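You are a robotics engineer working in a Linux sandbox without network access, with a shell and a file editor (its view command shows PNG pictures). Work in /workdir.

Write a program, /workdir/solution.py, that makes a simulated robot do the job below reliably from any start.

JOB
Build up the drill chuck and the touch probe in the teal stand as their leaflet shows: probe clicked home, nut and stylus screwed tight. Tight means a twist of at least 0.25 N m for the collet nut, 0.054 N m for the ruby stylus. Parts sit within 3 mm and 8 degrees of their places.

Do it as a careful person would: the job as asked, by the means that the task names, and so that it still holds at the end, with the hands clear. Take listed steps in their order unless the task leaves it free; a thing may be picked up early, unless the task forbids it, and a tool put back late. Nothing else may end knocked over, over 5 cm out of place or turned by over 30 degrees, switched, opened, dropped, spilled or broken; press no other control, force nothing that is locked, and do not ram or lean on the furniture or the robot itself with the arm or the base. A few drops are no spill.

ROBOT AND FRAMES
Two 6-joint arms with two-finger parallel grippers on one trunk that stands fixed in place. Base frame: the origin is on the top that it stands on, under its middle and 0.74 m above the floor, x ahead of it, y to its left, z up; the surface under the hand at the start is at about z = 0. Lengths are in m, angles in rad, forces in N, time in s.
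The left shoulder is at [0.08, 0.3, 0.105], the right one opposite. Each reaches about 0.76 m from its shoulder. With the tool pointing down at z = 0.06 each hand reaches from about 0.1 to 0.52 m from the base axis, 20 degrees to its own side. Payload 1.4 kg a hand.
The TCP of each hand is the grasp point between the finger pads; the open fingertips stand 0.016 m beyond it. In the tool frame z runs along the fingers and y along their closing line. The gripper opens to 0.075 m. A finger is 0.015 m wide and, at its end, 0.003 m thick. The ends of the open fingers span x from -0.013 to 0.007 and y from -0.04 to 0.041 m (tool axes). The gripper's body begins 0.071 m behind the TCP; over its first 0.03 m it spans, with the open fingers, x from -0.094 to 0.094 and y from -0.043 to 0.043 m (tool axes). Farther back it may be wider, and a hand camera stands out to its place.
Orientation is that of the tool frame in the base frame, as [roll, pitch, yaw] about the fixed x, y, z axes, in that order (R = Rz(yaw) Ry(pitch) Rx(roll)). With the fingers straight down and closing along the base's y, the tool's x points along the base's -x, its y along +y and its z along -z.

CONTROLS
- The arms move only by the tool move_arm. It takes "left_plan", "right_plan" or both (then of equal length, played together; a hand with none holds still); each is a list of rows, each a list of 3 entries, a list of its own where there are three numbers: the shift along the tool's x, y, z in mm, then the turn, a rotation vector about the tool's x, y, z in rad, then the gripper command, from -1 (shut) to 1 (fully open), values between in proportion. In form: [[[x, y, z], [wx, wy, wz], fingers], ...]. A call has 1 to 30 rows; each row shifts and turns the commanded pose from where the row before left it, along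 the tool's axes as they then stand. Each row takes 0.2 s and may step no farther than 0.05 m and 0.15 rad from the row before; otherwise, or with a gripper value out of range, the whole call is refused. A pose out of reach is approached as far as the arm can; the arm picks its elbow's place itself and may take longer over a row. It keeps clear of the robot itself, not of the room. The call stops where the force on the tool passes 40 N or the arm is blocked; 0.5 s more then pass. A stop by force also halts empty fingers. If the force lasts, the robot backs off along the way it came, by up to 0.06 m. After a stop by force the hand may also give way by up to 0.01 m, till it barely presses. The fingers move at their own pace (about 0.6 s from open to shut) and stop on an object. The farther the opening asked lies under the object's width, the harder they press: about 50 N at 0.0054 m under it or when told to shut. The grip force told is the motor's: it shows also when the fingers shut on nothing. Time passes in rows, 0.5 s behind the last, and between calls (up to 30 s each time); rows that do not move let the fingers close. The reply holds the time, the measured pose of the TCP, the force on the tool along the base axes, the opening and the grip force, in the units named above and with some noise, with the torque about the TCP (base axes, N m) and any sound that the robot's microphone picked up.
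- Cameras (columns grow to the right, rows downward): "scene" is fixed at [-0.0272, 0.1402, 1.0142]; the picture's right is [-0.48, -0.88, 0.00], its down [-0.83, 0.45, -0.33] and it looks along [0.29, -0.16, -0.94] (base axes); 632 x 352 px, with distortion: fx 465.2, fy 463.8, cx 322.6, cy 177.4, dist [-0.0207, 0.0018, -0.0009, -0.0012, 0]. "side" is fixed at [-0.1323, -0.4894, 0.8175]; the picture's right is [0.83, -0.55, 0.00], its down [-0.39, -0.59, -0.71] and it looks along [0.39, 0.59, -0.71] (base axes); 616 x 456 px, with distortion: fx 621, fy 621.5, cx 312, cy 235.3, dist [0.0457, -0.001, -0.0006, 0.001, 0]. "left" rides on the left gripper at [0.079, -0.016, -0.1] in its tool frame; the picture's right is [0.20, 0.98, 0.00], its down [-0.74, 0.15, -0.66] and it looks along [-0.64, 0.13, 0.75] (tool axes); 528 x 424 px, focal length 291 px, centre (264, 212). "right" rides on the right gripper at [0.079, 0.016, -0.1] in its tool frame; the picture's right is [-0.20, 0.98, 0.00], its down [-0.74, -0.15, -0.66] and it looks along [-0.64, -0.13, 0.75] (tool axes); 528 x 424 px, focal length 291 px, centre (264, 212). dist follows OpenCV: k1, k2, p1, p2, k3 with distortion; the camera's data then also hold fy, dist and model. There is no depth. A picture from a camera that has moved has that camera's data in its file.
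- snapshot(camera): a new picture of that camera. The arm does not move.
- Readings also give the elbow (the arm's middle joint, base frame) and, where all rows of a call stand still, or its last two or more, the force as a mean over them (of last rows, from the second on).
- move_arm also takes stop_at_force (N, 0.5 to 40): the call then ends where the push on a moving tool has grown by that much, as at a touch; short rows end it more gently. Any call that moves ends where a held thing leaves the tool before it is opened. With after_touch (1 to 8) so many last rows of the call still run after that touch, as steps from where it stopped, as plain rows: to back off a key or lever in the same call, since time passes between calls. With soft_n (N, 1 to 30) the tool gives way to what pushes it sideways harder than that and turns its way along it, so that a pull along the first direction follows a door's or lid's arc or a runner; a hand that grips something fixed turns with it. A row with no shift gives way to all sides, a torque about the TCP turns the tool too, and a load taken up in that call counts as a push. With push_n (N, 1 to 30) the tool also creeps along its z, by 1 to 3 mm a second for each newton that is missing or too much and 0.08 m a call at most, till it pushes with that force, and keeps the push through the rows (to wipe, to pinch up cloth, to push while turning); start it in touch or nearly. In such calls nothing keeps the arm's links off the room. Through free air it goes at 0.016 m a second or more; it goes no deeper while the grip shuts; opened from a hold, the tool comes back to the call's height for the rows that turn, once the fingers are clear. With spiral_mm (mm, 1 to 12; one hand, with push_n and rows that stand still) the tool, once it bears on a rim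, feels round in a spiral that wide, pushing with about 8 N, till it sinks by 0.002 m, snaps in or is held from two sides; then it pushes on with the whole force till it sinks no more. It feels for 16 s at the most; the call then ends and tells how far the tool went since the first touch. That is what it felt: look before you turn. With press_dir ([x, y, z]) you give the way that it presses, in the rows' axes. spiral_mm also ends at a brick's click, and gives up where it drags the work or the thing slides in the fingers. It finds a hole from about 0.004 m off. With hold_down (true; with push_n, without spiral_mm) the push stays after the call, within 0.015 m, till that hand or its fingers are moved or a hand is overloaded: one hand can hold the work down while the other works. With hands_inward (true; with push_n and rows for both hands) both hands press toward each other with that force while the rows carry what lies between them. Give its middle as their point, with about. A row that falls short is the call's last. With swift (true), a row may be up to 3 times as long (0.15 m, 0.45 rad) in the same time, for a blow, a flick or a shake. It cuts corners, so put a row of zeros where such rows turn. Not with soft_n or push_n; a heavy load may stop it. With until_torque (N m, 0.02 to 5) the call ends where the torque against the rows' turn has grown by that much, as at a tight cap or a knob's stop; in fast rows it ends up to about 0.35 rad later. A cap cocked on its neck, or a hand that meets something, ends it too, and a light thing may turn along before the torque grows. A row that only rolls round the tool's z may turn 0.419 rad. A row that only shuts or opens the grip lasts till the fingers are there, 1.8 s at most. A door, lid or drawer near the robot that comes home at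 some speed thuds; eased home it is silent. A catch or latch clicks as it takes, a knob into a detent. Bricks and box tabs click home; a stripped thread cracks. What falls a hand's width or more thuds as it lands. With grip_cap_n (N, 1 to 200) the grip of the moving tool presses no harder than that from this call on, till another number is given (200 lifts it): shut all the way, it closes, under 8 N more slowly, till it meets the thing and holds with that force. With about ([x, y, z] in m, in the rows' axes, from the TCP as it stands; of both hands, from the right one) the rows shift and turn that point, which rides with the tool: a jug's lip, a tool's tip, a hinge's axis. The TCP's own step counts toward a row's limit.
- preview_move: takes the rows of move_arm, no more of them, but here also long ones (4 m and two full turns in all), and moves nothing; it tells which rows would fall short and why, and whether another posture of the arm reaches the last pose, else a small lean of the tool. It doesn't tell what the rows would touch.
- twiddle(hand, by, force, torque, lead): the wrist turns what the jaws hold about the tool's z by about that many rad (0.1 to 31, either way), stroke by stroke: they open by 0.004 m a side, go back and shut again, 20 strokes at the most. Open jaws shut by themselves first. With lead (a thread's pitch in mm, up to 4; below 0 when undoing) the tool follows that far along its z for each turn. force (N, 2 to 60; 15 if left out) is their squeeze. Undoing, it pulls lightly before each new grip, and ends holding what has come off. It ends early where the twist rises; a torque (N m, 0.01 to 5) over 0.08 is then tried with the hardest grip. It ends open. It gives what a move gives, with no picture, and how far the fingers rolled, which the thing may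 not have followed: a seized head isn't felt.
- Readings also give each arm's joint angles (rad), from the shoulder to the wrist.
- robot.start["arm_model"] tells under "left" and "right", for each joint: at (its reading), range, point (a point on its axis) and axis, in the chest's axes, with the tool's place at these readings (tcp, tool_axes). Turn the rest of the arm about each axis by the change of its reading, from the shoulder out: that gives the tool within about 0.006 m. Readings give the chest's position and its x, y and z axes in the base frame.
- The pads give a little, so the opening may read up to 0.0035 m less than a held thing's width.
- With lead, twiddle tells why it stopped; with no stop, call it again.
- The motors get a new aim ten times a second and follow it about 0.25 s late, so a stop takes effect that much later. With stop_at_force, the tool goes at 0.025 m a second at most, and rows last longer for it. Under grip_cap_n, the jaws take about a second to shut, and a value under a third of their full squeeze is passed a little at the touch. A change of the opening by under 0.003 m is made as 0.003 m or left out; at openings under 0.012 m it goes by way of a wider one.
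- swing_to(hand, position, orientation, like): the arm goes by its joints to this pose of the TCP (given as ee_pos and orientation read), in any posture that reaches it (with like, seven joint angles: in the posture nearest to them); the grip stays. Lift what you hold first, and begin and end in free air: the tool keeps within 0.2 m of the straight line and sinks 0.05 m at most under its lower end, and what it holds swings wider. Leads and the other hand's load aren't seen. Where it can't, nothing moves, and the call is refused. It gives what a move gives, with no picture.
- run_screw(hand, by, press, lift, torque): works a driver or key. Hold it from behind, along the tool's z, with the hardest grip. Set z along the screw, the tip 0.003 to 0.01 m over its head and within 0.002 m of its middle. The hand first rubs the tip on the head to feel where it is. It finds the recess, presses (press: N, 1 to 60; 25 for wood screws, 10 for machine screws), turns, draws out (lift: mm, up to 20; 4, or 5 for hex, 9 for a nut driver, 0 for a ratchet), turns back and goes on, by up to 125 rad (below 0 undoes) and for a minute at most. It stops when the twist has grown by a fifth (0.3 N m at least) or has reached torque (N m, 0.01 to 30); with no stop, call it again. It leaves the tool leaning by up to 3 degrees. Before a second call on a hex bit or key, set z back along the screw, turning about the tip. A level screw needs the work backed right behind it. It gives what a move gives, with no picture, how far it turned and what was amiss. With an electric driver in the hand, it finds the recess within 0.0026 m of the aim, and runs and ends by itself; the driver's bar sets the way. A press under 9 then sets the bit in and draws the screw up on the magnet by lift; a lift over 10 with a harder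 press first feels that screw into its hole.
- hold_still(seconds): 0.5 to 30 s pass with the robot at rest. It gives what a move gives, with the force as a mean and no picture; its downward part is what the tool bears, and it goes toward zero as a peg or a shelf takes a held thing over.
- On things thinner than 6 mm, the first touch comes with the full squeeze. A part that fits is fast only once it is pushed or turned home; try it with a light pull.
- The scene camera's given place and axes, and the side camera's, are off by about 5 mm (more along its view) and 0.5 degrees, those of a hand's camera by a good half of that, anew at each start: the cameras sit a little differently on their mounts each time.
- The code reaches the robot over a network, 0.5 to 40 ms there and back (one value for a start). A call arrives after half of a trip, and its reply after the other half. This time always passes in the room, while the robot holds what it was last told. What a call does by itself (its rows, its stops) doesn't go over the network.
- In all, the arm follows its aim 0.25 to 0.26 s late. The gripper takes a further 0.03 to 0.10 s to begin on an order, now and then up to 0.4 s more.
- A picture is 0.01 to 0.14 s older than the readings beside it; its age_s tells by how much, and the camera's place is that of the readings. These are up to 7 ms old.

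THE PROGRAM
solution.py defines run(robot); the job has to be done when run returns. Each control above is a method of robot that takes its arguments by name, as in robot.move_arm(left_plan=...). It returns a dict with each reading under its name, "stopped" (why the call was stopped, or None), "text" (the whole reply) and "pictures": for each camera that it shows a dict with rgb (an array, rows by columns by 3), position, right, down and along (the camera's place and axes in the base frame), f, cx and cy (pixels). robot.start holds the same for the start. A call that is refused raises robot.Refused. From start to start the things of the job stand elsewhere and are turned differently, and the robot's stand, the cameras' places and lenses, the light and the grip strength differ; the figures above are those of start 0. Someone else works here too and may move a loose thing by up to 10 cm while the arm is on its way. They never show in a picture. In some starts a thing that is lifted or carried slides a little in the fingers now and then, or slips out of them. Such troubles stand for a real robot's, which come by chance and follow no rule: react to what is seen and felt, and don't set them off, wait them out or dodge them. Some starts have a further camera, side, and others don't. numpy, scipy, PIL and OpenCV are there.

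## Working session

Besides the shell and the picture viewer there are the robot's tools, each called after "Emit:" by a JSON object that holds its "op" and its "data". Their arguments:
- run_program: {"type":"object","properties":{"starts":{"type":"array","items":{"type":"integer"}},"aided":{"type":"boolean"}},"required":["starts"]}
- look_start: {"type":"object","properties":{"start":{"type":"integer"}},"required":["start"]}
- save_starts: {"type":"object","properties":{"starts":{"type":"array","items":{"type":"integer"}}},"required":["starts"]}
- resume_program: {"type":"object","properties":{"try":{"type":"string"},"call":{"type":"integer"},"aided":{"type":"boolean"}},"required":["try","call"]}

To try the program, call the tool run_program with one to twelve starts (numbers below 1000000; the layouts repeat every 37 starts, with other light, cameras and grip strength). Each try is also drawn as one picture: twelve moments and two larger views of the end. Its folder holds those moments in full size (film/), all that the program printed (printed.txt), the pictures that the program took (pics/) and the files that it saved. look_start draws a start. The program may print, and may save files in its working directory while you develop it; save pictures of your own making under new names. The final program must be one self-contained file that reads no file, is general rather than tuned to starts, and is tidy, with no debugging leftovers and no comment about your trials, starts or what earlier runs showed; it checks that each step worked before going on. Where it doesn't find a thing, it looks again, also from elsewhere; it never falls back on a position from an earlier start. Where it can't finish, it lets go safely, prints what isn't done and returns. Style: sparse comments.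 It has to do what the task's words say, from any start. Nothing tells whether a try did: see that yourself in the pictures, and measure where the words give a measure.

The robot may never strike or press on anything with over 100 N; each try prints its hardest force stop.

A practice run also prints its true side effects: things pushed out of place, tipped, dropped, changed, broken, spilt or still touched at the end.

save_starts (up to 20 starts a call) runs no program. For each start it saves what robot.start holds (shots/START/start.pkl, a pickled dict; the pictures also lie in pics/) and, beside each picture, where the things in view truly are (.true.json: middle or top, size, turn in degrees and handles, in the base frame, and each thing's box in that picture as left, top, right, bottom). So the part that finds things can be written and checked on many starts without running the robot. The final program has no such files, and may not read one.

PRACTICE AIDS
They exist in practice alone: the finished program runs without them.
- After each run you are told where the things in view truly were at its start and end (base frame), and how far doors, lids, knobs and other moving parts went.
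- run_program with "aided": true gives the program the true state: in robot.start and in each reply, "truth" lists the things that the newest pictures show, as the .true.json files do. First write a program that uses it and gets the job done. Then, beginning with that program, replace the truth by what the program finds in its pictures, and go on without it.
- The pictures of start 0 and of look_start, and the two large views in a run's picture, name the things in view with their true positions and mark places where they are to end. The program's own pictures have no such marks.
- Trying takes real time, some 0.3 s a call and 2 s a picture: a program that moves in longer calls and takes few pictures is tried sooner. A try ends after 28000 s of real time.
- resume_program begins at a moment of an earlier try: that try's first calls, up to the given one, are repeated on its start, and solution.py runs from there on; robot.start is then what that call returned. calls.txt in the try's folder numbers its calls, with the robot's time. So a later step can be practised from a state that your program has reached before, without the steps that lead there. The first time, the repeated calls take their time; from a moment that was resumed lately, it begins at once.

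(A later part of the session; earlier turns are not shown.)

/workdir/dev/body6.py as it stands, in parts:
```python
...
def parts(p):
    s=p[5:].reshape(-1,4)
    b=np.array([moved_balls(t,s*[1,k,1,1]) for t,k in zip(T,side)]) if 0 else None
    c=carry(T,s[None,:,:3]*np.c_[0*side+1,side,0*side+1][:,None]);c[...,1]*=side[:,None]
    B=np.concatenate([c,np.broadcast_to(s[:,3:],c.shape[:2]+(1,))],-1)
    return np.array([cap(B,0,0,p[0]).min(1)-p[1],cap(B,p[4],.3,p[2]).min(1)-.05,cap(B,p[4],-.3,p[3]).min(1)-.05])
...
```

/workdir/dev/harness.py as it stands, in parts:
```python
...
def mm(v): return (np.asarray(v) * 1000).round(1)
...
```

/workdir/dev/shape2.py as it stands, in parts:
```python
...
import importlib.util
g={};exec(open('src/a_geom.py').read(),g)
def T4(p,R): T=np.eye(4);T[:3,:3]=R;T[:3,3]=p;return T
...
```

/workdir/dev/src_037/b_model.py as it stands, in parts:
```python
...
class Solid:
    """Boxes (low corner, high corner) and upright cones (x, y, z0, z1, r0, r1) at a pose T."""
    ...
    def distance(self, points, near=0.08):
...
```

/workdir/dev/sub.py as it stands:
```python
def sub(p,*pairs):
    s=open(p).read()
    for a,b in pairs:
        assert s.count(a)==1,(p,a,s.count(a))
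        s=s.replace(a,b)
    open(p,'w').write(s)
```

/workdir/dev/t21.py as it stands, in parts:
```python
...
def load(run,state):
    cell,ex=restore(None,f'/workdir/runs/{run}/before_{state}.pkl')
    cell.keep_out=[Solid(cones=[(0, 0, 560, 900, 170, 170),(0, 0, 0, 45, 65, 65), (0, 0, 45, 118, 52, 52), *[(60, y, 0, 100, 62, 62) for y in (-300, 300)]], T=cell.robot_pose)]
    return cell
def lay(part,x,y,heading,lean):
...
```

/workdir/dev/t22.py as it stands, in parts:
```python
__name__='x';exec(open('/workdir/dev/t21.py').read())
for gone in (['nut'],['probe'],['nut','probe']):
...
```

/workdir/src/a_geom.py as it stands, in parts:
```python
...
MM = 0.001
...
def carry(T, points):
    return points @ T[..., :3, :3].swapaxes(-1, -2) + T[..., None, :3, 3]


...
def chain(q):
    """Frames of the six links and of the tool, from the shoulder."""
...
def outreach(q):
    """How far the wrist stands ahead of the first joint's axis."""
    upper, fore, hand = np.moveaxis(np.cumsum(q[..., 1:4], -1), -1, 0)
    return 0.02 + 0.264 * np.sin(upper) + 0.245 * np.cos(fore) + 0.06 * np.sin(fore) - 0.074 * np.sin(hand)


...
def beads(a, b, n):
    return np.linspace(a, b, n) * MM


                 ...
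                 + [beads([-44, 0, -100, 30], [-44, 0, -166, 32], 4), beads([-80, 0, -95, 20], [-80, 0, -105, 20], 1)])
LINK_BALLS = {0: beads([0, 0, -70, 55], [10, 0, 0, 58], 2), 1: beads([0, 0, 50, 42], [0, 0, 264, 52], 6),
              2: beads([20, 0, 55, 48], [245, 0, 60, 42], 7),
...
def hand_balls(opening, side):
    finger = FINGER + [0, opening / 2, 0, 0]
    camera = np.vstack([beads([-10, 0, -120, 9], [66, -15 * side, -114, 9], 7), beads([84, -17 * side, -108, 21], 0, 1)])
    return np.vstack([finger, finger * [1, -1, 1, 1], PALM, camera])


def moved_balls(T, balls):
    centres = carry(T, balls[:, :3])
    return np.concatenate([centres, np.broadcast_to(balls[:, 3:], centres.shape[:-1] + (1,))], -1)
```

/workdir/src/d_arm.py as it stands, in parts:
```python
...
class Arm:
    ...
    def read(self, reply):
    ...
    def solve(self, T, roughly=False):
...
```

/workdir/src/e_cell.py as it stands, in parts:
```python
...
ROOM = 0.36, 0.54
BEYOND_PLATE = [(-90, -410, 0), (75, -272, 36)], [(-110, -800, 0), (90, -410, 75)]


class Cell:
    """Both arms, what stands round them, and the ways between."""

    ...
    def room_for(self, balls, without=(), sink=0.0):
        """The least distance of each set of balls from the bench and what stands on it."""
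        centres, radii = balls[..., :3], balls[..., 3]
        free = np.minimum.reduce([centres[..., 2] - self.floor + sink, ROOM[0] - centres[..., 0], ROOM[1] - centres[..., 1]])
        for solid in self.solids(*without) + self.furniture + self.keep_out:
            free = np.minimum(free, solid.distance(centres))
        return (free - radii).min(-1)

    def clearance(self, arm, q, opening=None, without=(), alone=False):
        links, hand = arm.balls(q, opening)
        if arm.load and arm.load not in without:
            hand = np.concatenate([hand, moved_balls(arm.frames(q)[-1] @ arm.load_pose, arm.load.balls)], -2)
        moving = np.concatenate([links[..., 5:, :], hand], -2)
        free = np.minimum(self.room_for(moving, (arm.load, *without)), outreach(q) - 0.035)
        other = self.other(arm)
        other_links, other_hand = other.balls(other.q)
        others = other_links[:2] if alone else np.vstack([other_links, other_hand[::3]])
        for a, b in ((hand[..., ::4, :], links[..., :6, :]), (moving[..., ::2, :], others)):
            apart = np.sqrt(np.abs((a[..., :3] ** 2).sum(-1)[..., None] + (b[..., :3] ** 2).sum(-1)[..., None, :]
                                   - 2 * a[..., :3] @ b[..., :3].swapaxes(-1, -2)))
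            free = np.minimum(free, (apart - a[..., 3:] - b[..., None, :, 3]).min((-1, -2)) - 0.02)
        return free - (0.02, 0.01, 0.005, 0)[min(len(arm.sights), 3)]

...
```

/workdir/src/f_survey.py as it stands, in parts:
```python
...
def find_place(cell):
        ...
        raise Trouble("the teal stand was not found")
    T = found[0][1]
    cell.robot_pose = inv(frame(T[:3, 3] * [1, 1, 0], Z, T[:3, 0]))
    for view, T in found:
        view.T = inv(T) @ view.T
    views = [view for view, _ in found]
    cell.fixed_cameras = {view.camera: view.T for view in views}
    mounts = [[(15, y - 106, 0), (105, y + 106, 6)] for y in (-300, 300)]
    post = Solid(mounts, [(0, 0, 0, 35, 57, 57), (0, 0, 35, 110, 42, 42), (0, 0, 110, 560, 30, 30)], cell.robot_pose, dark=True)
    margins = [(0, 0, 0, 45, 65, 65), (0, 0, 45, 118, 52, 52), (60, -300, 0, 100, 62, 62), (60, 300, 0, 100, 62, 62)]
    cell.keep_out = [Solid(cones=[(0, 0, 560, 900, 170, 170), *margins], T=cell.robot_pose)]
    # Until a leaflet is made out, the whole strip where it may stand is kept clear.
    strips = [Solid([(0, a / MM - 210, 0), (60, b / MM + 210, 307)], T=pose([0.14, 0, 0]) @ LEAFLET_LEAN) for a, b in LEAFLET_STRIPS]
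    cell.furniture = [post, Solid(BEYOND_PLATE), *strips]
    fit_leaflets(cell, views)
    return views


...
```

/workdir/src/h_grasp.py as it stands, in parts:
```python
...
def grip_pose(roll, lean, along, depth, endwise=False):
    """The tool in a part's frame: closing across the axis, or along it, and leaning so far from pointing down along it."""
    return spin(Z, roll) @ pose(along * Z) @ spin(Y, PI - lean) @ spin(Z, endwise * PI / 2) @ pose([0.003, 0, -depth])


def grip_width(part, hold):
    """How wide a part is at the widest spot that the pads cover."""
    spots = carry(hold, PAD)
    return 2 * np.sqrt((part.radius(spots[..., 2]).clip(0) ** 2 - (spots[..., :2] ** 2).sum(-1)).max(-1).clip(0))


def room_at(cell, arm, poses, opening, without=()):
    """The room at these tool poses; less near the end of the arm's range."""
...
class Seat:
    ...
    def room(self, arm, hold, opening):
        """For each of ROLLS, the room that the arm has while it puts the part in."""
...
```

```bash
cd /workdir && python - <<'E'
exec(open('dev/sub.py').read())
sub('src/a_geom.py',
("LINK_BALLS = {0: beads([0, 0, -70, 55], [10, 0, 0, 58], 2),","LINK_BALLS = {0: beads([0, 0, -35, 44], [10, 0, 0, 56], 2),"))
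sub('src/e_cell.py',
("""BEYOND_PLATE = [(-90, -410, 0), (75, -272, 36)], [(-110, -800, 0), (90, -410, 75)]
""","""BEYOND_PLATE = [(-90, -410, 0), (75, -272, 36)], [(-110, -800, 0), (90, -410, 75)]
# What the robot's own control keeps the hands out of, going by its readings: boxes round the post and the arms' feet.
BODY = Solid([[(-r, -r, 0), (r, r, z)] for r, z in ((63, 41), (48, 116), (36, 560))]
             + [[(9, y - 112, 0), (111, y + 112, 59)] for y in (-300, 300)])
"""),
("""        free = np.minimum(self.room_for(moving, (arm.load, *without)), outreach(q) - 0.035)
""","""        as_read = moved_balls(arm.shoulder @ chain(q)[-1], hand_balls(arm.opening if opening is None else opening, arm.side))
        free = np.minimum.reduce([self.room_for(moving, (arm.load, *without)), outreach(q) - 0.035,
                                  (BODY.distance(as_read[..., :3]) - as_read[..., 3]).min(-1)])
"""))
sub('src/f_survey.py',
("""    post = Solid(mounts, [(0, 0, 0, 35, 57, 57), (0, 0, 35, 110, 42, 42), (0, 0, 110, 560, 30, 30)], cell.robot_pose, dark=True)
    margins = [(0, 0, 0, 45, 65, 65), (0, 0, 45, 118, 52, 52), (60, -300, 0, 100, 62, 62), (60, 300, 0, 100, 62, 62)]
    cell.keep_out = [Solid(cones=[(0, 0, 560, 900, 170, 170), *margins], T=cell.robot_pose)]
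""","""    feet = [(60, y, 0, 70, 46, 46) for y in (-300, 300)]
    post = Solid(mounts, [(0, 0, 0, 35, 57, 57), (0, 0, 35, 110, 42, 42), (0, 0, 110, 560, 30, 30), *feet], cell.robot_pose, dark=True)
    cell.keep_out = [Solid(cones=[(0, 0, 560, 900, 170, 170)], T=cell.robot_pose)]
"""))
s=open('dev/t21.py').read()
a=s.index("    cell.keep_out=");b=s.index("    return cell")
s=s[:a]+"""    cell.keep_out=[Solid(cones=[(0, 0, 560, 900, 170, 170)], T=cell.robot_pose)]
    cell.furniture[0]=Solid([[(15, y - 106, 0), (105, y + 106, 6)] for y in (-300, 300)], [(0, 0, 0, 35, 57, 57), (0, 0, 35, 110, 42, 42), (0, 0, 110, 560, 30, 30), *[(60, y, 0, 70, 46, 46) for y in (-300, 300)]], cell.robot_pose, dark=True)
"""+s[b:]
open('dev/t21.py','w').write(s)
E
cat > dev/t24.py <<'E'
__name__='x';exec(open('/workdir/dev/t21.py').read())
cell=load('038_start25','collet');p=cell.parts['collet'];seat=Seat(cell,p)
print(mm(carry(inv(cell.robot_pose),p.T[None,:3,3])))
leans=np.radians(np.arange(-80,81,5));rolls=np.radians(np.arange(-180,180,5))
for arm in cell.arms:
  for grip in [(28,11,24.4,6),(26,15,24,6),(23,19,24,6),(20,23,24,6),(17,27,24,6)]:
    along,depth,width,play=np.array(grip)*MM
    gw=grip_width(p,grip_pose(0.,leans,along,depth));ok=(gw>width-.0015)
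    G=grip_pose(rolls,leans[ok][:,None],along,depth);room=room_at(cell,arm,p.T@G,width+play,(p,))
    i,j=np.unravel_index(room.argmax(),room.shape);T=p.T@G[i,j];q=arm.solve(T)
    print(arm.name,grip,np.degrees(leans[ok][i]).round(),mm(gw[ok][i]),mm(room.max()),T[:3,2].round(2),T[:3,0].round(2),q.round(2),'read-true',mm((cell.robot_pose@arm.shoulder@chain(np.nan_to_num(q))[-1])[:3,3]-T[:3,3]))
E
python dev/t24.py; python - <<'E'
import pickle,numpy as np
LAY=pickle.load(open('/workdir/dev/layouts.pkl','rb'))
for s in range(37):
    for t in LAY[s]:
        if t['name'] in('collet chuck','probe shank','touch probe','gold collet'):
            x,y,_=np.array(t['centre'])*1000
            d=min(np.hypot(max(abs(x-60)-45,0),max(abs(abs(y)-300)-106,0)),np.hypot(max(abs(x)-57,0),max(abs(y)-57,0)))
            if d<45: print(s,t['name'],round(x),round(y),round(d),t['yaw'])
E
```

```text
[[ 123.4 -231.6    0.6]]
left (28, 11, 24.4, 6) -35.0 24.4 -11.7 [-0.51 -0.27 -0.82] [-0.72 -0.38  0.57] [-1.2   0.99 -0.67 -0.42 -0.66  1.76] read-true [-5.9 -4.1 14.6]
left (26, 15, 24, 6) 50.0 24.4 -9.4 [-0.64 -0.41 -0.64] [ 0.54  0.35 -0.77] [-1.25  0.86 -0.51 -0.67 -0.89 -1.13] read-true [-9.  -1.9 13.2]
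left (23, 19, 24, 6) 50.0 24.3 -6.8 [-0.64 -0.41 -0.64] [ 0.54  0.35 -0.77] [-1.24  0.85 -0.51 -0.67 -0.89 -1.14] read-true [-9.  -1.9 13.2]
left (20, 23, 24, 6) 50.0 23.0 -4.2 [-0.64 -0.41 -0.64] [ 0.54  0.35 -0.77] [-1.24  0.85 -0.5  -0.66 -0.9  -1.15] read-true [-9.  -1.9 13.1]
left (17, 27, 24, 6) -35.0 24.4 -10.3 [-0.51 -0.27 -0.82] [-0.72 -0.38  0.57] [-1.18  0.99 -0.68 -0.4  -0.67  1.74] read-true [-5.8 -4.  14.3]
right (28, 11, 24.4, 6) -15.0 24.4 -9.7 [-0.26 -0.01 -0.97] [-0.96 -0.05  0.26] [ 0.48 -0.36  0.96 -0.41  0.14 -0.44] read-true [-11.5   5.1  -0.4]
right (26, 15, 24, 6) -15.0 24.4 -8.6 [-0.26 -0.01 -0.97] [-0.96 -0.05  0.26] [ 0.48 -0.36  0.95 -0.4   0.14 -0.43] read-true [-11.5   5.1  -0.4]
right (23, 19, 24, 6) -30.0 24.4 -7.0 [-0.5  -0.02 -0.87] [-0.87 -0.04  0.5 ] [ 0.38 -0.04  0.86 -0.37  0.19 -0.31] read-true [-12.8   3.2  -3.6]
right (20, 23, 24, 6) -30.0 24.4 -4.9 [-0.5  -0.02 -0.87] [-0.87 -0.04  0.5 ] [ 0.38 -0.04  0.85 -0.37  0.19 -0.31] read-true [-12.8   3.1  -3.6]
right (17, 27, 24, 6) -30.0 24.4 -3.0 [-0.5   0.02 -0.87] [-0.87  0.03  0.5 ] [ 0.32 -0.05  0.86 -0.37  0.2  -0.33] read-true [-12.2   2.5  -3.5]
3 collet chuck 122 168 31 24.0
7 collet chuck 123 165 34 -162.0
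16 gold collet 116 153 42 53.0
17 touch probe 77 159 35 -19.0
20 probe shank 141 238 36 -19.0
21 gold collet 53 101 44 -83.0
22 gold collet 73 77 26 -143.0
24 collet chuck 117 165 31 16.0
24 gold collet 93 -32 36 -109.0
25 gold collet 116 -233 11 11.0
27 gold collet 114 151 44 67.0
32 touch probe 94 -53 37 -74.0
33 touch probe 69 -154 40 -107.0
34 gold collet 141 178 39 -124.0
35 gold collet 45 -90 33 113.0
```

```bash
cd /workdir && cat > dev/t26.py <<'E'
import re,glob,numpy as np,collections
S=collections.defaultdict(list);F=collections.defaultdict(list)
mid=dict(chuck=-9.2,shank=-16.2,probe=16.5,nut=11.5,collet=16,drill=48,stylus=26.5)
for f in sorted(glob.glob('/workdir/runs/03[3-9]_*/dev.txt')):
    fits=[];first=True
    for l in open(f):
        m=re.match(r'\s+fit (\w+) \[(.*?)\] \[(.*?)\] \[(.*?)\]',l)
        if m: fits.append((m.group(1),*[np.array(m.group(k).split(),float) for k in (2,3,4)]));continue
        m=re.match(r'\s+(\w+) true \[(.*?)\]',l)
        if m:
            n=m.group(1);c=np.array(m.group(2).split(),float);mine=[x for x in fits if x[0]==n];fits=[x for x in fits if x[0]!=n]
            ok=[x for x in mine if np.linalg.norm(x[1]+mid[n]*x[2]-c)<5];bad=[x for x in mine if np.linalg.norm(x[1]+mid[n]*x[2]-c)>35]
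            if ok: S[n].append(max(ok,key=lambda x:x[3][0]+x[3][2])[3])
            if bad: F[n].append(max(bad,key=lambda x:x[3][0]+x[3][2])[3])
for n in mid:
    a=np.array(S[n]);print(n,'true',len(a),'colour',np.percentile(a[:,0],[0,5,50]).round(2),'own',np.percentile(a[:,1],[0,5,50]).round(2),'share',np.percentile(a[:,2],[0,5,50]).round(2))
    a=np.array(F[n])
    if len(a): print('     false',len(a),'colour',np.percentile(a[:,0],[50,90,100]).round(2),'own',np.percentile(a[:,1],[50,90,100]).round(2),'share',np.percentile(a[:,2],[50,90,100]).round(2))
E
python dev/t26.py; cat src/c_view.py | sed -n '95,174p'
```

```text
chuck true 68 colour [0.27 0.33 0.47] own [0.25 0.37 0.56] share [0.55 0.61 0.73]
     false 24 colour [0.32 0.42 0.46] own [0.52 0.62 0.66] share [0.55 0.63 0.7 ]
shank true 56 colour [0.21 0.29 0.54] own [-0.39  0.07  0.47] share [0.61 0.67 0.77]
     false 2 colour [0.26 0.36 0.39] own [0.11 0.29 0.33] share [0.56 0.61 0.62]
probe true 55 colour [0.02 0.14 0.44] own [0.14 0.23 0.48] share [0.68 0.75 0.81]
nut true 48 colour [0.29 0.37 0.55] own [0.35 0.42 0.6 ] share [0.5  0.51 0.86]
     false 2 colour [0.36 0.37 0.37] own [0.44 0.45 0.45] share [0.58 0.61 0.62]
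collet true 46 colour [0.13 0.18 0.41] own [0.02 0.23 0.44] share [0.51 0.6  0.8 ]
drill true 57 colour [0.02 0.08 0.16] own [-0.19 -0.02  0.22] share [0.51 0.6  0.76]
     false 18 colour [0.16 0.34 0.42] own [0.2  0.42 0.57] share [0.58 0.66 0.77]
stylus true 40 colour [0.08 0.1  0.22] own [-0.01  0.06  0.41] share [0.61 0.66 0.8 ]
     false 2 colour [0.01 0.02 0.02] own [0. 0. 0.] share [0.57 0.61 0.62]
        return (weight > 0) * (s[j] + 0.25 * (a - c) / np.minimum(a - 2 * b + c, -1e-6)), weight

    def edge_maps(self, blur):
        """How much each pixel looks like an edge, for eight directions of its normal."""
        if blur in self.maps:
            return self.maps[blur]
        gx, gy = cv2.Sobel(self.image, -1, 1, 0) / 8, cv2.Sobel(self.image, -1, 0, 1) / 8
        maps = []
        for a in np.arange(8, dtype=np.float32) * np.float32(PI / 8):
            c, s = np.cos(a), np.sin(a)
            m = np.maximum(norm(gx * c + gy * s, axis=2) - 1.5 * norm(gy * c - gx * s, axis=2) - 1, 0)
            m = m / (m + 4) * (self.robot_depth > 8)
            maps.append(cv2.GaussianBlur(m, (0, 0), blur) - 0.7 * cv2.GaussianBlur(m, (0, 0), 4 * blur))
        self.maps = {blur: np.array(maps)}
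        return self.maps[blur]

    def edge_score(self, maps, edges, poses):
        pixels = self.project(carry(poses, edges[:, :3]))
        along = self.project(carry(poses, edges[:, :3] + MM * edges[:, 3:])) - pixels
        way = np.rint(np.arctan2(along[..., 0], -along[..., 1]) / (PI / 8)).astype(int) % 8
        i = np.rint(np.clip(pixels, 0, self.size - 1)).astype(int)
        return (maps[way, i[..., 1], i[..., 0]] * (np.abs(i - pixels) < 1).all(-1)).mean(-1)

    def aim_at(self, edges, spread, count, random):
        """Searches the camera's likely poses for the one that puts the edges where the picture has them."""
        coarse, fine = self.edge_maps(3.5), self.edge_maps(1.5)
        steps = random.multivariate_normal(np.zeros(6), 2 * spread, count)
        middle = edges[:, :3].mean(0) - self.eye
        for maps, size in ((coarse, 1), (coarse, 0.6), (fine, 0.3), (fine, 0.15), (fine, 0)):
            best = steps[np.argsort(-self.edge_score(maps, edges, self.T @ inv(nudge(self.T, steps))))[:40]]
            turns = size * random.normal(size=(40, 40, 3)) * 0.03
            shifts = size * random.normal(size=(40, 40, 3)) * 0.004 - np.cross(turns, middle)
            steps = np.vstack([best, (best[:, None] + np.concatenate([shifts, turns], -1)).reshape(-1, 6)])
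        self.T = nudge(self.T, best[0])


def solve_edges(J, offset, weight, reach, prior, pull):
    """Robust step that brings edge samples onto the picture's edges; also its information and the share that fits."""
    step = np.zeros(J.shape[1])
    for _ in range(6):
        w = 2 * weight * soft_weight(offset - J @ step, max(reach / 4, 0.6))
        information = J.T @ (J * w[:, None])
        step = np.linalg.solve(information + prior, J.T @ (w * offset) + prior @ pull)
    return step, information, (weight > 0.3) & (np.abs(offset - J @ step) < 1)


def place_camera(view, stands, solids, expected, spread, reaches):
    """Fits the camera's pose to the stands' edges. Returns their information and which of them fit."""
    information, fits = np.zeros((6, 6)), np.zeros(0, bool)
    for reach in reaches:
        edges = view.edges_of(stands, solids)
        if len(edges) < 25:
            return np.zeros((6, 6)), np.zeros(0, bool)
        pixels, normals, slopes = view.crossings(edges)
        J = -np.hstack([slopes, np.cross(edges[:, :3] - view.eye, slopes)])
        step, information, fits = solve_edges(J, *view.offsets(pixels, normals, reach), reach, inv(spread), gap(view.T, expected))
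        view.T = nudge(view.T, step)
    return information, fits


def fit_solid(solid, views, solids, spread, reaches=(5, 3, 2, 2), pivot=0.0, expected=None):
    """Fits a thing's pose to its edges; spread is the doubt in its pose, about the point pivot on its axis.

    Returns the share of the edge samples that fit, their number, and the doubt that remains.
    """
    shift = pose(pivot * Z)
    expected = (solid.T if expected is None else expected) @ shift
    for reach in reaches:
        T, rows = solid.T @ shift, []
        for view in views:
            edges = view.edges_of(solid, solids)
            if len(edges):
                pixels, normals, slopes = view.crossings(edges)
                rows.append(np.column_stack([slopes, np.cross(edges[:, :3] - T[:3, 3], slopes), *view.offsets(pixels, normals, reach)]))
        if not rows:
            return 0.0, 0, spread
        rows = np.vstack(rows)
        step, information, fits = solve_edges(rows[:, :6], rows[:, 6], rows[:, 7], reach, inv(spread), gap(T, expected))
        solid.T = nudge(T, step) @ inv(shift)
    return fits.mean(), len(fits), inv(information + inv(spread))
```

```bash
cd /workdir && cat build.sh && wc -l src/*.py && cat src/a_geom.py src/b_model.py
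```

```text
#!/bin/bash
cd /workdir
if [ -n "$1" ]; then cat src/[a-z]_*.py dev/harness.py dev/$1.py > solution.py; else cat src/[a-z]_*.py | grep -v '#D$' > solution.py; fi
python -m py_compile solution.py && wc -l solution.py
   182 src/a_geom.py
   215 src/b_model.py
   174 src/c_view.py
   199 src/d_arm.py
   259 src/e_cell.py
   111 src/f_survey.py
   227 src/g_find.py
   203 src/h_grasp.py
   196 src/i_handle.py
   263 src/j_build.py
   100 src/k_job.py
  2129 total
"""Builds up the drill chuck and the touch probe in the teal stand.

Everything is reckoned in the frame of the teal stand (origin under its middle, DRILL socket at +y).
The hand cameras measure the stands' edges, which calibrates the arms and places each picture.
"""
import cv2
import numpy as np
from numpy.linalg import inv, norm
from scipy.spatial.transform import Rotation

PI = np.pi
MM = 0.001
X, Y, Z = np.eye(3)


class Trouble(Exception):
    """A step went wrong; looking again and another go may mend it."""


# ---------------------------------------------------------------- geometry

def unit(v):
    return v / np.maximum(norm(v, axis=-1, keepdims=True), 1e-12)


def pose(shift=(0, 0, 0), turn=(0, 0, 0)):
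    shift, turn = np.broadcast_arrays(np.asarray(shift, float), np.asarray(turn, float))
    T = np.zeros(shift.shape[:-1] + (4, 4))
    T[..., :3, :3] = Rotation.from_rotvec(turn.reshape(-1, 3).copy()).as_matrix().reshape(shift.shape + (3,))
    T[..., :3, 3] = shift
    T[..., 3, 3] = 1
    return T


def spin(axis, angle):
    return pose(turn=np.asarray(angle, float)[..., None] * axis)


def frame(origin, z, x=(1, 0.013, 0.007)):
    z = unit(np.asarray(z, float))
    y = unit(np.cross(z, x))
    T = np.zeros(np.broadcast_shapes(np.shape(origin), y.shape)[:-1] + (4, 4))
    T[..., :3, 0], T[..., :3, 1], T[..., :3, 2], T[..., :3, 3] = np.cross(y, z), y, z, origin
    T[..., 3, 3] = 1
    return T


def carry(T, points):
    return points @ T[..., :3, :3].swapaxes(-1, -2) + T[..., None, :3, 3]


def rotvec(T):
    return Rotation.from_matrix(T[..., :3, :3].reshape(-1, 3, 3)).as_rotvec().reshape(T.shape[:-2] + (3,))


def gap(A, B):
    """Shift and turn, in world axes, that lead from pose A to pose B."""
    return np.concatenate([B[..., :3, 3] - A[..., :3, 3], rotvec(B @ inv(A))], -1)


def nudge(T, step):
    out = pose(turn=step[..., 3:]) @ T
    out[..., :3, 3] = T[..., :3, 3] + step[..., :3]
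    return out


def glide(A, B, n):
    return nudge(A, np.linspace(0, 1, n + 1)[1:, None] * gap(A, B))


def tilt(T):
    return np.arccos(np.clip(T[..., 2, 2], -1, 1))


def ramp(value, low, high):
    return np.clip((value - low) / (high - low), 0, 1)


def grid(*axes):
    return np.stack(np.meshgrid(*axes, indexing="ij"), -1).reshape(-1, len(axes))


# ---------------------------------------------------------------- the arm's build

JOINT_AT = np.array([[0, 0, 0], [20, 0, 0], [0, 0, 264], [245, 0, 60], [0, 0, -74], [0, 0, 0]]) * MM
JOINT_AXIS = np.array([Z, Y, Y, Y, X, Z])
LOW = np.array([-2.5, -1.5, -1.25, -3.07, -1.5, -2.03])
HIGH = np.array([2.5, 2.02, 1.45, -0.07, 1.5, 2.03])
FLANGE = pose([-0.044, 0, -0.1663], PI * Y)
LINK_MASS = [(1, 1.47, (0, 0, 0.13)), (2, 0.98, (0.12, 0, 0.054)), (3, 0.47, (0, 0, -0.058)), (5, 0.7, (0, 0, -0.07))]
FULL_OPEN = 0.075


def chain(q):
    """Frames of the six links and of the tool, from the shoulder."""
    steps = pose(JOINT_AT, q[..., None] * JOINT_AXIS)
    frames = [steps[..., 0, :, :]]
    for j in range(1, 6):
        frames.append(frames[-1] @ steps[..., j, :, :])
    return frames + [frames[-1] @ FLANGE]


def joints_for(T):
    """Joint angles for tool poses given from the shoulder; NaN where out of reach."""
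    H = T @ inv(FLANGE)
    x, y, z = np.moveaxis(H[..., :3, 3], -1, 0)
    heading = np.arctan2(y, x)
    M = spin(Z, -heading) @ H
    pitch = np.arctan2(M[..., 0, 2], M[..., 2, 2])
    u, v = np.hypot(x, y) - 0.02 + 0.074 * np.sin(pitch), z + 0.074 * np.cos(pitch)
    upper, fore = 0.264, np.hypot(0.245, 0.06)
    with np.errstate(invalid="ignore"):
        bend = np.arccos((u * u + v * v - upper ** 2 - fore ** 2) / (2 * upper * fore))
    shoulder = np.arctan2(u, v) - np.arctan2(fore * np.sin(bend), upper + fore * np.cos(bend))
    elbow = bend + np.arctan2(0.06, 0.245) - PI / 2
    wrist = (pitch - shoulder - elbow + 1.5 * PI) % (2 * PI) - 1.5 * PI
    return np.stack([heading, shoulder, elbow, wrist, -np.arcsin(np.clip(M[..., 1, 2], -1, 1)),
                     np.arctan2(M[..., 1, 0], M[..., 1, 1])], -1)


def outreach(q):
    """How far the wrist stands ahead of the first joint's axis."""
    upper, fore, hand = np.moveaxis(np.cumsum(q[..., 1:4], -1), -1, 0)
    return 0.02 + 0.264 * np.sin(upper) + 0.245 * np.cos(fore) + 0.06 * np.sin(fore) - 0.074 * np.sin(hand)


def jacobian(frames):
    axes = np.stack([F[..., :3, :3] @ axis for F, axis in zip(frames, JOINT_AXIS)], -2)
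    levers = np.stack([frames[-1][..., :3, 3] - F[..., :3, 3] for F in frames[:6]], -2)
    return np.concatenate([np.cross(axes, levers), axes], -1).swapaxes(-1, -2)


def nimbleness(q):
    """Near zero where the arm is close to a posture that it can't be steered in."""
    return np.linalg.svd(jacobian(chain(q)), compute_uv=False)[..., -1]


def slack(q):
    return np.nan_to_num(np.minimum(q - LOW, HIGH - q).min(-1), nan=-1)


def weight_torque(frames, weights):
    torque = np.zeros(frames[0].shape[:-2] + (6,))
    for link, mass, centre in weights:
        at = carry(frames[link], np.array([centre]))[..., 0, :]
        for j in range(1, min(link, 5) + 1):
            lever = np.cross(at - frames[j][..., :3, 3], -9.81 * mass * Z)
            torque[..., j] += (lever * (frames[j][..., :3, :3] @ JOINT_AXIS[j])).sum(-1)
    return torque


def beads(a, b, n):
    return np.linspace(a, b, n) * MM


def finger_balls():
    """Balls (x, y, z, radius) that fill a finger whose pad lies in the plane y = 0."""
    rows = []
    for z, back, front, thick, n in [(14, -4, 5, 4, 4), (10, -9, 5, 5, 4), (5, -14, 5, 7, 4), (-1, -19, 4, 9, 4),
                                     (-8, -24, 4, 11, 4), (-17, -30, 3, 14, 4), (-28, -38, 1, 18, 4),
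                                     (-41, -52, -1, 23, 4), (-57, -80, -4, 31, 6)]:
        rows.append(beads([back, thick / 2, z, thick / 2], [front, thick / 2, z, thick / 2], n))
    return np.vstack(rows)


FINGER = finger_balls()
PALM = np.vstack([beads([x, -34, z, 15], [x, 34, z, 15], 5) for x, z in ((-82, -74), (-58, -74), (-34, -77), (-12, -80))]
                 + [beads([-44, 0, -100, 30], [-44, 0, -166, 32], 4), beads([-80, 0, -95, 20], [-80, 0, -105, 20], 1)])
LINK_BALLS = {0: beads([0, 0, -35, 44], [10, 0, 0, 56], 2), 1: beads([0, 0, 50, 42], [0, 0, 264, 52], 6),
              2: beads([20, 0, 55, 48], [245, 0, 60, 42], 7),
              3: np.vstack([beads([60, 0, -74, 42], [45, 0, -25, 38], 2)])}


def hand_balls(opening, side):
    finger = FINGER + [0, opening / 2, 0, 0]
    camera = np.vstack([beads([-10, 0, -120, 9], [66, -15 * side, -114, 9], 7), beads([84, -17 * side, -108, 21], 0, 1)])
    return np.vstack([finger, finger * [1, -1, 1, 1], PALM, camera])


def moved_balls(T, balls):
    centres = carry(T, balls[:, :3])
    return np.concatenate([centres, np.broadcast_to(balls[:, 3:], centres.shape[:-1] + (1,))], -1)


# ---------------------------------------------------------------- the things

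def line(a, b, n):
    """Edge samples: rows of place and direction."""
    a, b = np.array(a, float), np.array(b, float)
    return np.hstack([a + (b - a) * ((np.arange(n) + 0.5) / n)[:, None], np.tile(unit(b - a), (n, 1))])


def circle(x, y, z, r, n):
    a = (np.arange(n) + 0.5) * 2 * PI / n
    return np.column_stack([x + r * np.cos(a), y + r * np.sin(a), z + 0 * a, -np.sin(a), np.cos(a), 0 * a])


def outline(corners, pitch):
    corners = np.array(corners, float)
    return np.vstack([line(a, b, max(3, int(norm(b - a) / pitch))) for a, b in zip(corners, np.roll(corners, -1, 0))])


class Solid:
    """Boxes (low corner, high corner) and upright cones (x, y, z0, z1, r0, r1) at a pose T."""

    def __init__(self, boxes=(), cones=(), T=None, edges=None, dark=False):
        self.dark = dark
        self.boxes = np.reshape(boxes, (-1, 2, 3)) * MM
        self.cones = np.reshape(cones, (-1, 6)) * MM
        self.T = np.eye(4) if T is None else T
        self.own_edges = None if edges is None else edges * [MM, MM, MM, 1, 1, 1]
        corners = [self.boxes.reshape(-1, 3)]
        for x, y, z0, z1, r0, r1 in self.cones:
            r = max(r0, r1)
            corners.append([[x - r, y - r, z0], [x + r, y + r, z1]])
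        corners = np.vstack(corners)
        self.bounds = corners.min(0), corners.max(0)

    def edges(self, eye):
        return self.own_edges

    def distance(self, points, near=0.08):
        p = carry(inv(self.T), points)
        low, high = self.bounds
        out = norm(np.maximum(np.abs(p - (low + high) / 2) - (high - low) / 2, 0), axis=-1)
        close = out < near
        p, best = p[close], np.inf
        for low, high in self.boxes:
            d = np.abs(p - (low + high) / 2) - (high - low) / 2
            best = np.minimum(best, norm(np.maximum(d, 0), axis=-1) + np.minimum(d.max(-1), 0))
        for x, y, z0, z1, r0, r1 in self.cones:
            side = np.hypot(p[:, 0] - x, p[:, 1] - y) - np.interp(p[:, 2], [z0, z1], [r0, r1])
            end = np.maximum(z0 - p[:, 2], p[:, 2] - z1)
            best = np.minimum(best, np.hypot(np.maximum(side, 0), np.maximum(end, 0)) + np.minimum(np.maximum(side, end), 0))
        out[close] = best
        return out

    def hides(self, points, eye, skin=3e-4):
        back = inv(self.T)
        p = carry(back, points)
        d = carry(back, eye[None]) - p
        d = np.where(np.abs(d) < 1e-9, 1e-9, d)

        def crosses(low, high):
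            a, b = (low - p) / d, (high - p) / d
            return np.maximum(np.minimum(a, b).max(1), 0) < np.minimum(np.maximum(a, b).min(1), 1)

        close = crosses(*self.bounds)
        p, d = p[close], d[close]
        hit = np.zeros(len(p), bool)
        for low, high in self.boxes if len(p) else ():
            hit |= crosses(low + skin, high - skin)
        for x, y, z0, z1, r0, r1 in self.cones if len(p) else ():
            a, b = (z0 + skin - p[:, 2]) / d[:, 2], (z1 - skin - p[:, 2]) / d[:, 2]
            t0, t1 = np.maximum(np.minimum(a, b), 0), np.minimum(np.maximum(a, b), 1)
            slope = (r1 - r0) / (z1 - z0)
            u, v, r, dr = p[:, 0] - x, p[:, 1] - y, r0 - skin + slope * (p[:, 2] - z0), slope * d[:, 2]
            A, B, C = d[:, 0] ** 2 + d[:, 1] ** 2 - dr * dr, u * d[:, 0] + v * d[:, 1] - r * dr, u * u + v * v - r * r
            t = np.array([t0, t1, np.clip(-B / np.maximum(A, 1e-12), t0, t1)])
            hit |= (t0 < t1) & (((A * t + 2 * B) * t + C).min(0) < 0)
        close[close] = hit
        return close


SOCKET_Y, SOCKET_TOP, KEY_HEIGHT = 0.0472, 0.080, 0.010
PLATE = np.array([5.2, -180.8, 90, 55, 19.7])


def make_stands():
    """The teal stand with the grey stand and the plate that are screwed down beside it."""
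    edges, boxes, cones = [], [], []

    def block(x, y, dx, dy, z0, z1, pitch=7):
        corners = [(x - dx, y - dy), (x + dx, y - dy), (x + dx, y + dy), (x - dx, y + dy)]
        boxes.append([(*corners[0], z0), (*corners[2], z1)])
        edges.append(outline([(*c, z1) for c in corners], pitch))
        edges.append(outline([(*c, z0) for c in corners], 2 * pitch))
        edges.extend(line((*c, z0), (*c, z1), 8) for c in corners if z1 - z0 > 30)

    def ring(x, y, z0, z1, bore):
        cones.append((x, y, z0, z1, 24, 24))
        edges.extend([circle(x, y, z1, 24, 24), circle(x, y, z0, 24, 24), circle(x, y, z1, bore, 20)])

    block(0, 0, 32, 80, 7, 72)
    block(0, 0, 41.2, 94.5, 0, 7, 9)
    block(10, 175.8, 75, 30.2, 4.5, 71.7)
    block(10, 175.8, 88, 36, 0, 4.5, 11)
    block(*PLATE[:4], 0, PLATE[4])
    for k in (-1, 1):
        y = k * SOCKET_Y / MM
        ring(0, y, 72, 80, 16)
        ring(10 + k * 42.2, 175.8, 71.7, 78, 16.5)
        boxes.extend([(-8, y + j - 5.5, 79), (8, y + j + 5.5, 90)] for j in (-21.5, 21.5))
        edges.append(outline([(-32, y + a, 44.3 + b) for a, b in ((-22.2, -8.4), (22.2, -8.4), (22.2, 8.4), (-22.2, 8.4))], 6))
    edges.extend([circle(-58, -150.7, PLATE[4], 11.4, 12), circle(66.5, -180.8, PLATE[4], 10.5, 12)])
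    return Solid(boxes, cones, edges=np.vstack(edges))


def make_relief():
    """The stands' heights on a millimetre grid, drawn a little narrow."""
    stands, relief = make_stands(), np.zeros((800, 800))
    for (x0, y0, _), (x1, y1, z) in sorted(np.rint(stands.boxes / MM).astype(int), key=lambda box: box[1, 2]):
        relief[402 + x0:399 + x1, 402 + y0:399 + y1] = z * MM
    for x, y, _, z, r, _ in stands.cones / MM:
        relief = np.maximum(relief, z * MM * (np.hypot(*np.ogrid[-400 - x:400 - x, -400 - y:400 - y])[:800, :800] < r - 2))
    return relief


RELIEF = make_relief()


def ground(points):
    i = np.rint(points[..., :2] / MM + 400).astype(int).clip(0, 799)
    return RELIEF[i[..., 0], i[..., 1]]


STEEL, DARK, BLUE, GOLD, RUBY = range(5)
HOLDER = [(-68.4, 3, STEEL), (-66.5, 4.7, STEEL), (-62.4, 4.7, STEEL), (-61, 3, STEEL), (-48.3, 3, STEEL), (-48.3, 8.7, STEEL),
          (0, 15.9, DARK), (0, 23, DARK), (7.3, 23, DARK), (11, 19.3, DARK), (15, 23, DARK), (20, 23, DARK)]
# Turned profiles as (z, radius, material up to the next point), the bore at the top, the mass, and the tilts it can rest at.
PROFILES = {
    "shank": (HOLDER + [(20, 20, BLUE), (36, 20, BLUE)], 10, 0.45, (76, 84, 91, 180)),
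    "probe": ([(-12, 10, STEEL), (0, 10, STEEL), (0, 20, STEEL), (8.5, 20, DARK), (18, 20, BLUE), (34.5, 20, BLUE),
               (45, 10.8, BLUE)], 3, 0.2, (90, 0, 180)),
    "chuck": (HOLDER + [(20, 15.5, STEEL), (37, 15.5, STEEL), (50, 15.8, STEEL)], 12.3, 0.48, (76, 84, 91, 180)),
    "nut": ([(0, 20.5, DARK), (16.3, 20.5, DARK), (23, 17, DARK)], 8.2, 0.15, (0, 90, 180)),
    "collet": ([(0, 9, GOLD), (25, 12.2, GOLD), (32, 12.2, GOLD)], 6.5, 0.05, (0, 84, 180)),
    "drill": ([(0, 6, STEEL), (50, 6, DARK), (92, 6, DARK), (96, 0.5, DARK)], 0, 0.05, (90,)),
    "stylus": ([(-6, 2, STEEL), (0, 2, STEEL), (0, 7, STEEL), (12, 7, STEEL), (12, 2, STEEL), (51.5, 2, RUBY),
                (53, 3.5, RUBY), (55, 4, RUBY), (57, 3.5, RUBY), (59, 1, RUBY)], 0, 0.01, (93,)),
}
FOOT_BORES = {"nut": 0.016, "collet": 0.0065}
MARK_AT = {"shank": 0.028, "probe": 0.026, "chuck": 0.01, "nut": 0.011, "collet": 0.016, "drill": 0.07, "stylus": 0.055}
ORDER = "chuck", "shank", "collet", "drill", "nut", "probe", "stylus"
PUT_TILTS = {"shank": [86], "probe": [90], "chuck": [89], "nut": [0, 90], "collet": [0, 84], "drill": [90], "stylus": [93]}
PLATE_HOLES = {"drill": (-0.058, -0.2105, 0.004), "stylus": (0.004, -0.2105, 0.0197)}


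class Part(Solid):
    def __init__(self, name):
        rows, bore, self.mass, rests = PROFILES[name]
        super().__init__(cones=[(0, 0, a[0], b[0], a[1], b[1]) for a, b in zip(rows, rows[1:]) if b[0] > a[0]], dark=True)
        self.name, self.bore, self.rests = name, bore * MM, np.radians(rests)
        self.put_tilts = np.radians(PUT_TILTS[name])
        self.z, self.r = np.array(rows)[:, :2].T * MM
        self.material = np.array(rows)[:, 2].astype(int)
        self.middle, self.mark = (self.z[0] + self.z[-1]) / 2, MARK_AT[name]
        z = np.linspace(self.z[0], self.z[-1], 100)[1:-1]
        self.centre = np.array([np.average(z, weights=self.radius(z) ** 2) * Z])
        self.balls = np.vstack([[(0, 0, z, r) for z, r in zip(np.linspace(z0, z1, n), np.linspace(r0, r1, n))]
                                for _, _, z0, z1, r0, r1 in self.cones for n in [int((z1 - z0) / 0.008) + 2]])
        self.skin = np.vstack([circle(0, 0, z, r, 10)[:, :3] for _, _, z, r in self.balls])
        self.own = self.material_at(np.array([[1, 0, self.mark]]))[0]
        self.spots, self.spot_material, self.area = map(np.array, zip(*map(self.aspect, np.linspace(0, PI, 13))))
        self.T, self.turned = None, 0.0

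    def radius(self, z):
        return np.interp(z, self.z + 1e-9 * np.arange(len(self.z)), self.r, left=-1, right=-1)

    def aspect(self, angle):
        """Spots on the part as seen from this angle off its axis (every third lies just beside it), their materials, the area."""
        size = np.hypot(self.z[-1] - self.middle, self.r.max()) + 0.006
        across = np.linspace(-1, 1, 61)
        rays = grid(size * across, (self.r.max() + 0.006) * across[::2], size * across[::-1])
        rays = (carry(spin(Y, angle), rays) + self.middle * Z).reshape(-1, len(across), 3)
        inside = np.hypot(rays[..., 0], rays[..., 1]) < self.radius(rays[..., 2])
        hit, depth = inside.any(1), self.distance(rays)
        beside = np.abs(depth.min(1) - 0.004) < 0.0015
        on, off, share = rays[hit, inside[hit].argmax(1)], rays[beside, depth[beside].argmin(1)], np.arange(48) * 0.618034 % 1
        weights = np.cumsum(np.bincount(self.material_at(on))[self.material_at(on)] ** -0.7)
        spots = on[np.searchsorted(weights, share * weights[-1])]
        spots[::3] = off[(share[::3] * len(off)).astype(int)]
        return spots, self.material_at(spots), hit.mean()

    def material_at(self, points):
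        material = self.material[np.searchsorted(self.z, points[:, 2]).clip(1, len(self.z) - 1) - 1]
        return np.where(norm(points[:, :2], axis=1) < self.bore * (points[:, 2] > self.z[-1] - 0.004), DARK, material)

    def at_rest(self, x, y, heading, lean):
        """Poses with the most telling spot over (x, y), lowered till they touch the bench or the stands."""
        T = spin(Z, heading) @ spin(Y, lean) @ spin(Z, PI / 10)
        T[..., 0, 3], T[..., 1, 3] = x - self.mark * T[..., 0, 2], y - self.mark * T[..., 1, 2]
        skin = carry(T, self.skin)
        T[..., 2, 3] = (ground(skin) - skin[..., 2]).max(-1)
        return T

    def edges(self, eye):
        """Creases, and the outline as seen from eye (in the part's frame)."""
        rings = [(z, r) for z, r in zip(self.z, self.r) if r > 0.005] + [(self.z[-1], self.bore)] * (self.bore > 0)
        rings += [(0, FOOT_BORES[self.name])] if self.name in FOOT_BORES else []
        edges = [circle(0, 0, z, r, int(12 + r / 0.0012)) for z, r in rings]
        for _, _, z0, z1, r0, r1 in self.cones:
            c = (r0 + (r1 - r0) * (eye[2] - z0) / (z1 - z0)) / max(np.hypot(eye[0], eye[1]), 1e-6)
            for a in np.arctan2(eye[1], eye[0]) + np.arccos(c) * np.array([-1, 1]) if abs(c) < 1 else ():
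                way = np.array([np.cos(a), np.sin(a), 0])
                edges.append(line(r0 * way + z0 * Z, r1 * way + z1 * Z, int((z1 - z0) / 0.0025) + 1))
        return np.vstack(edges)
```

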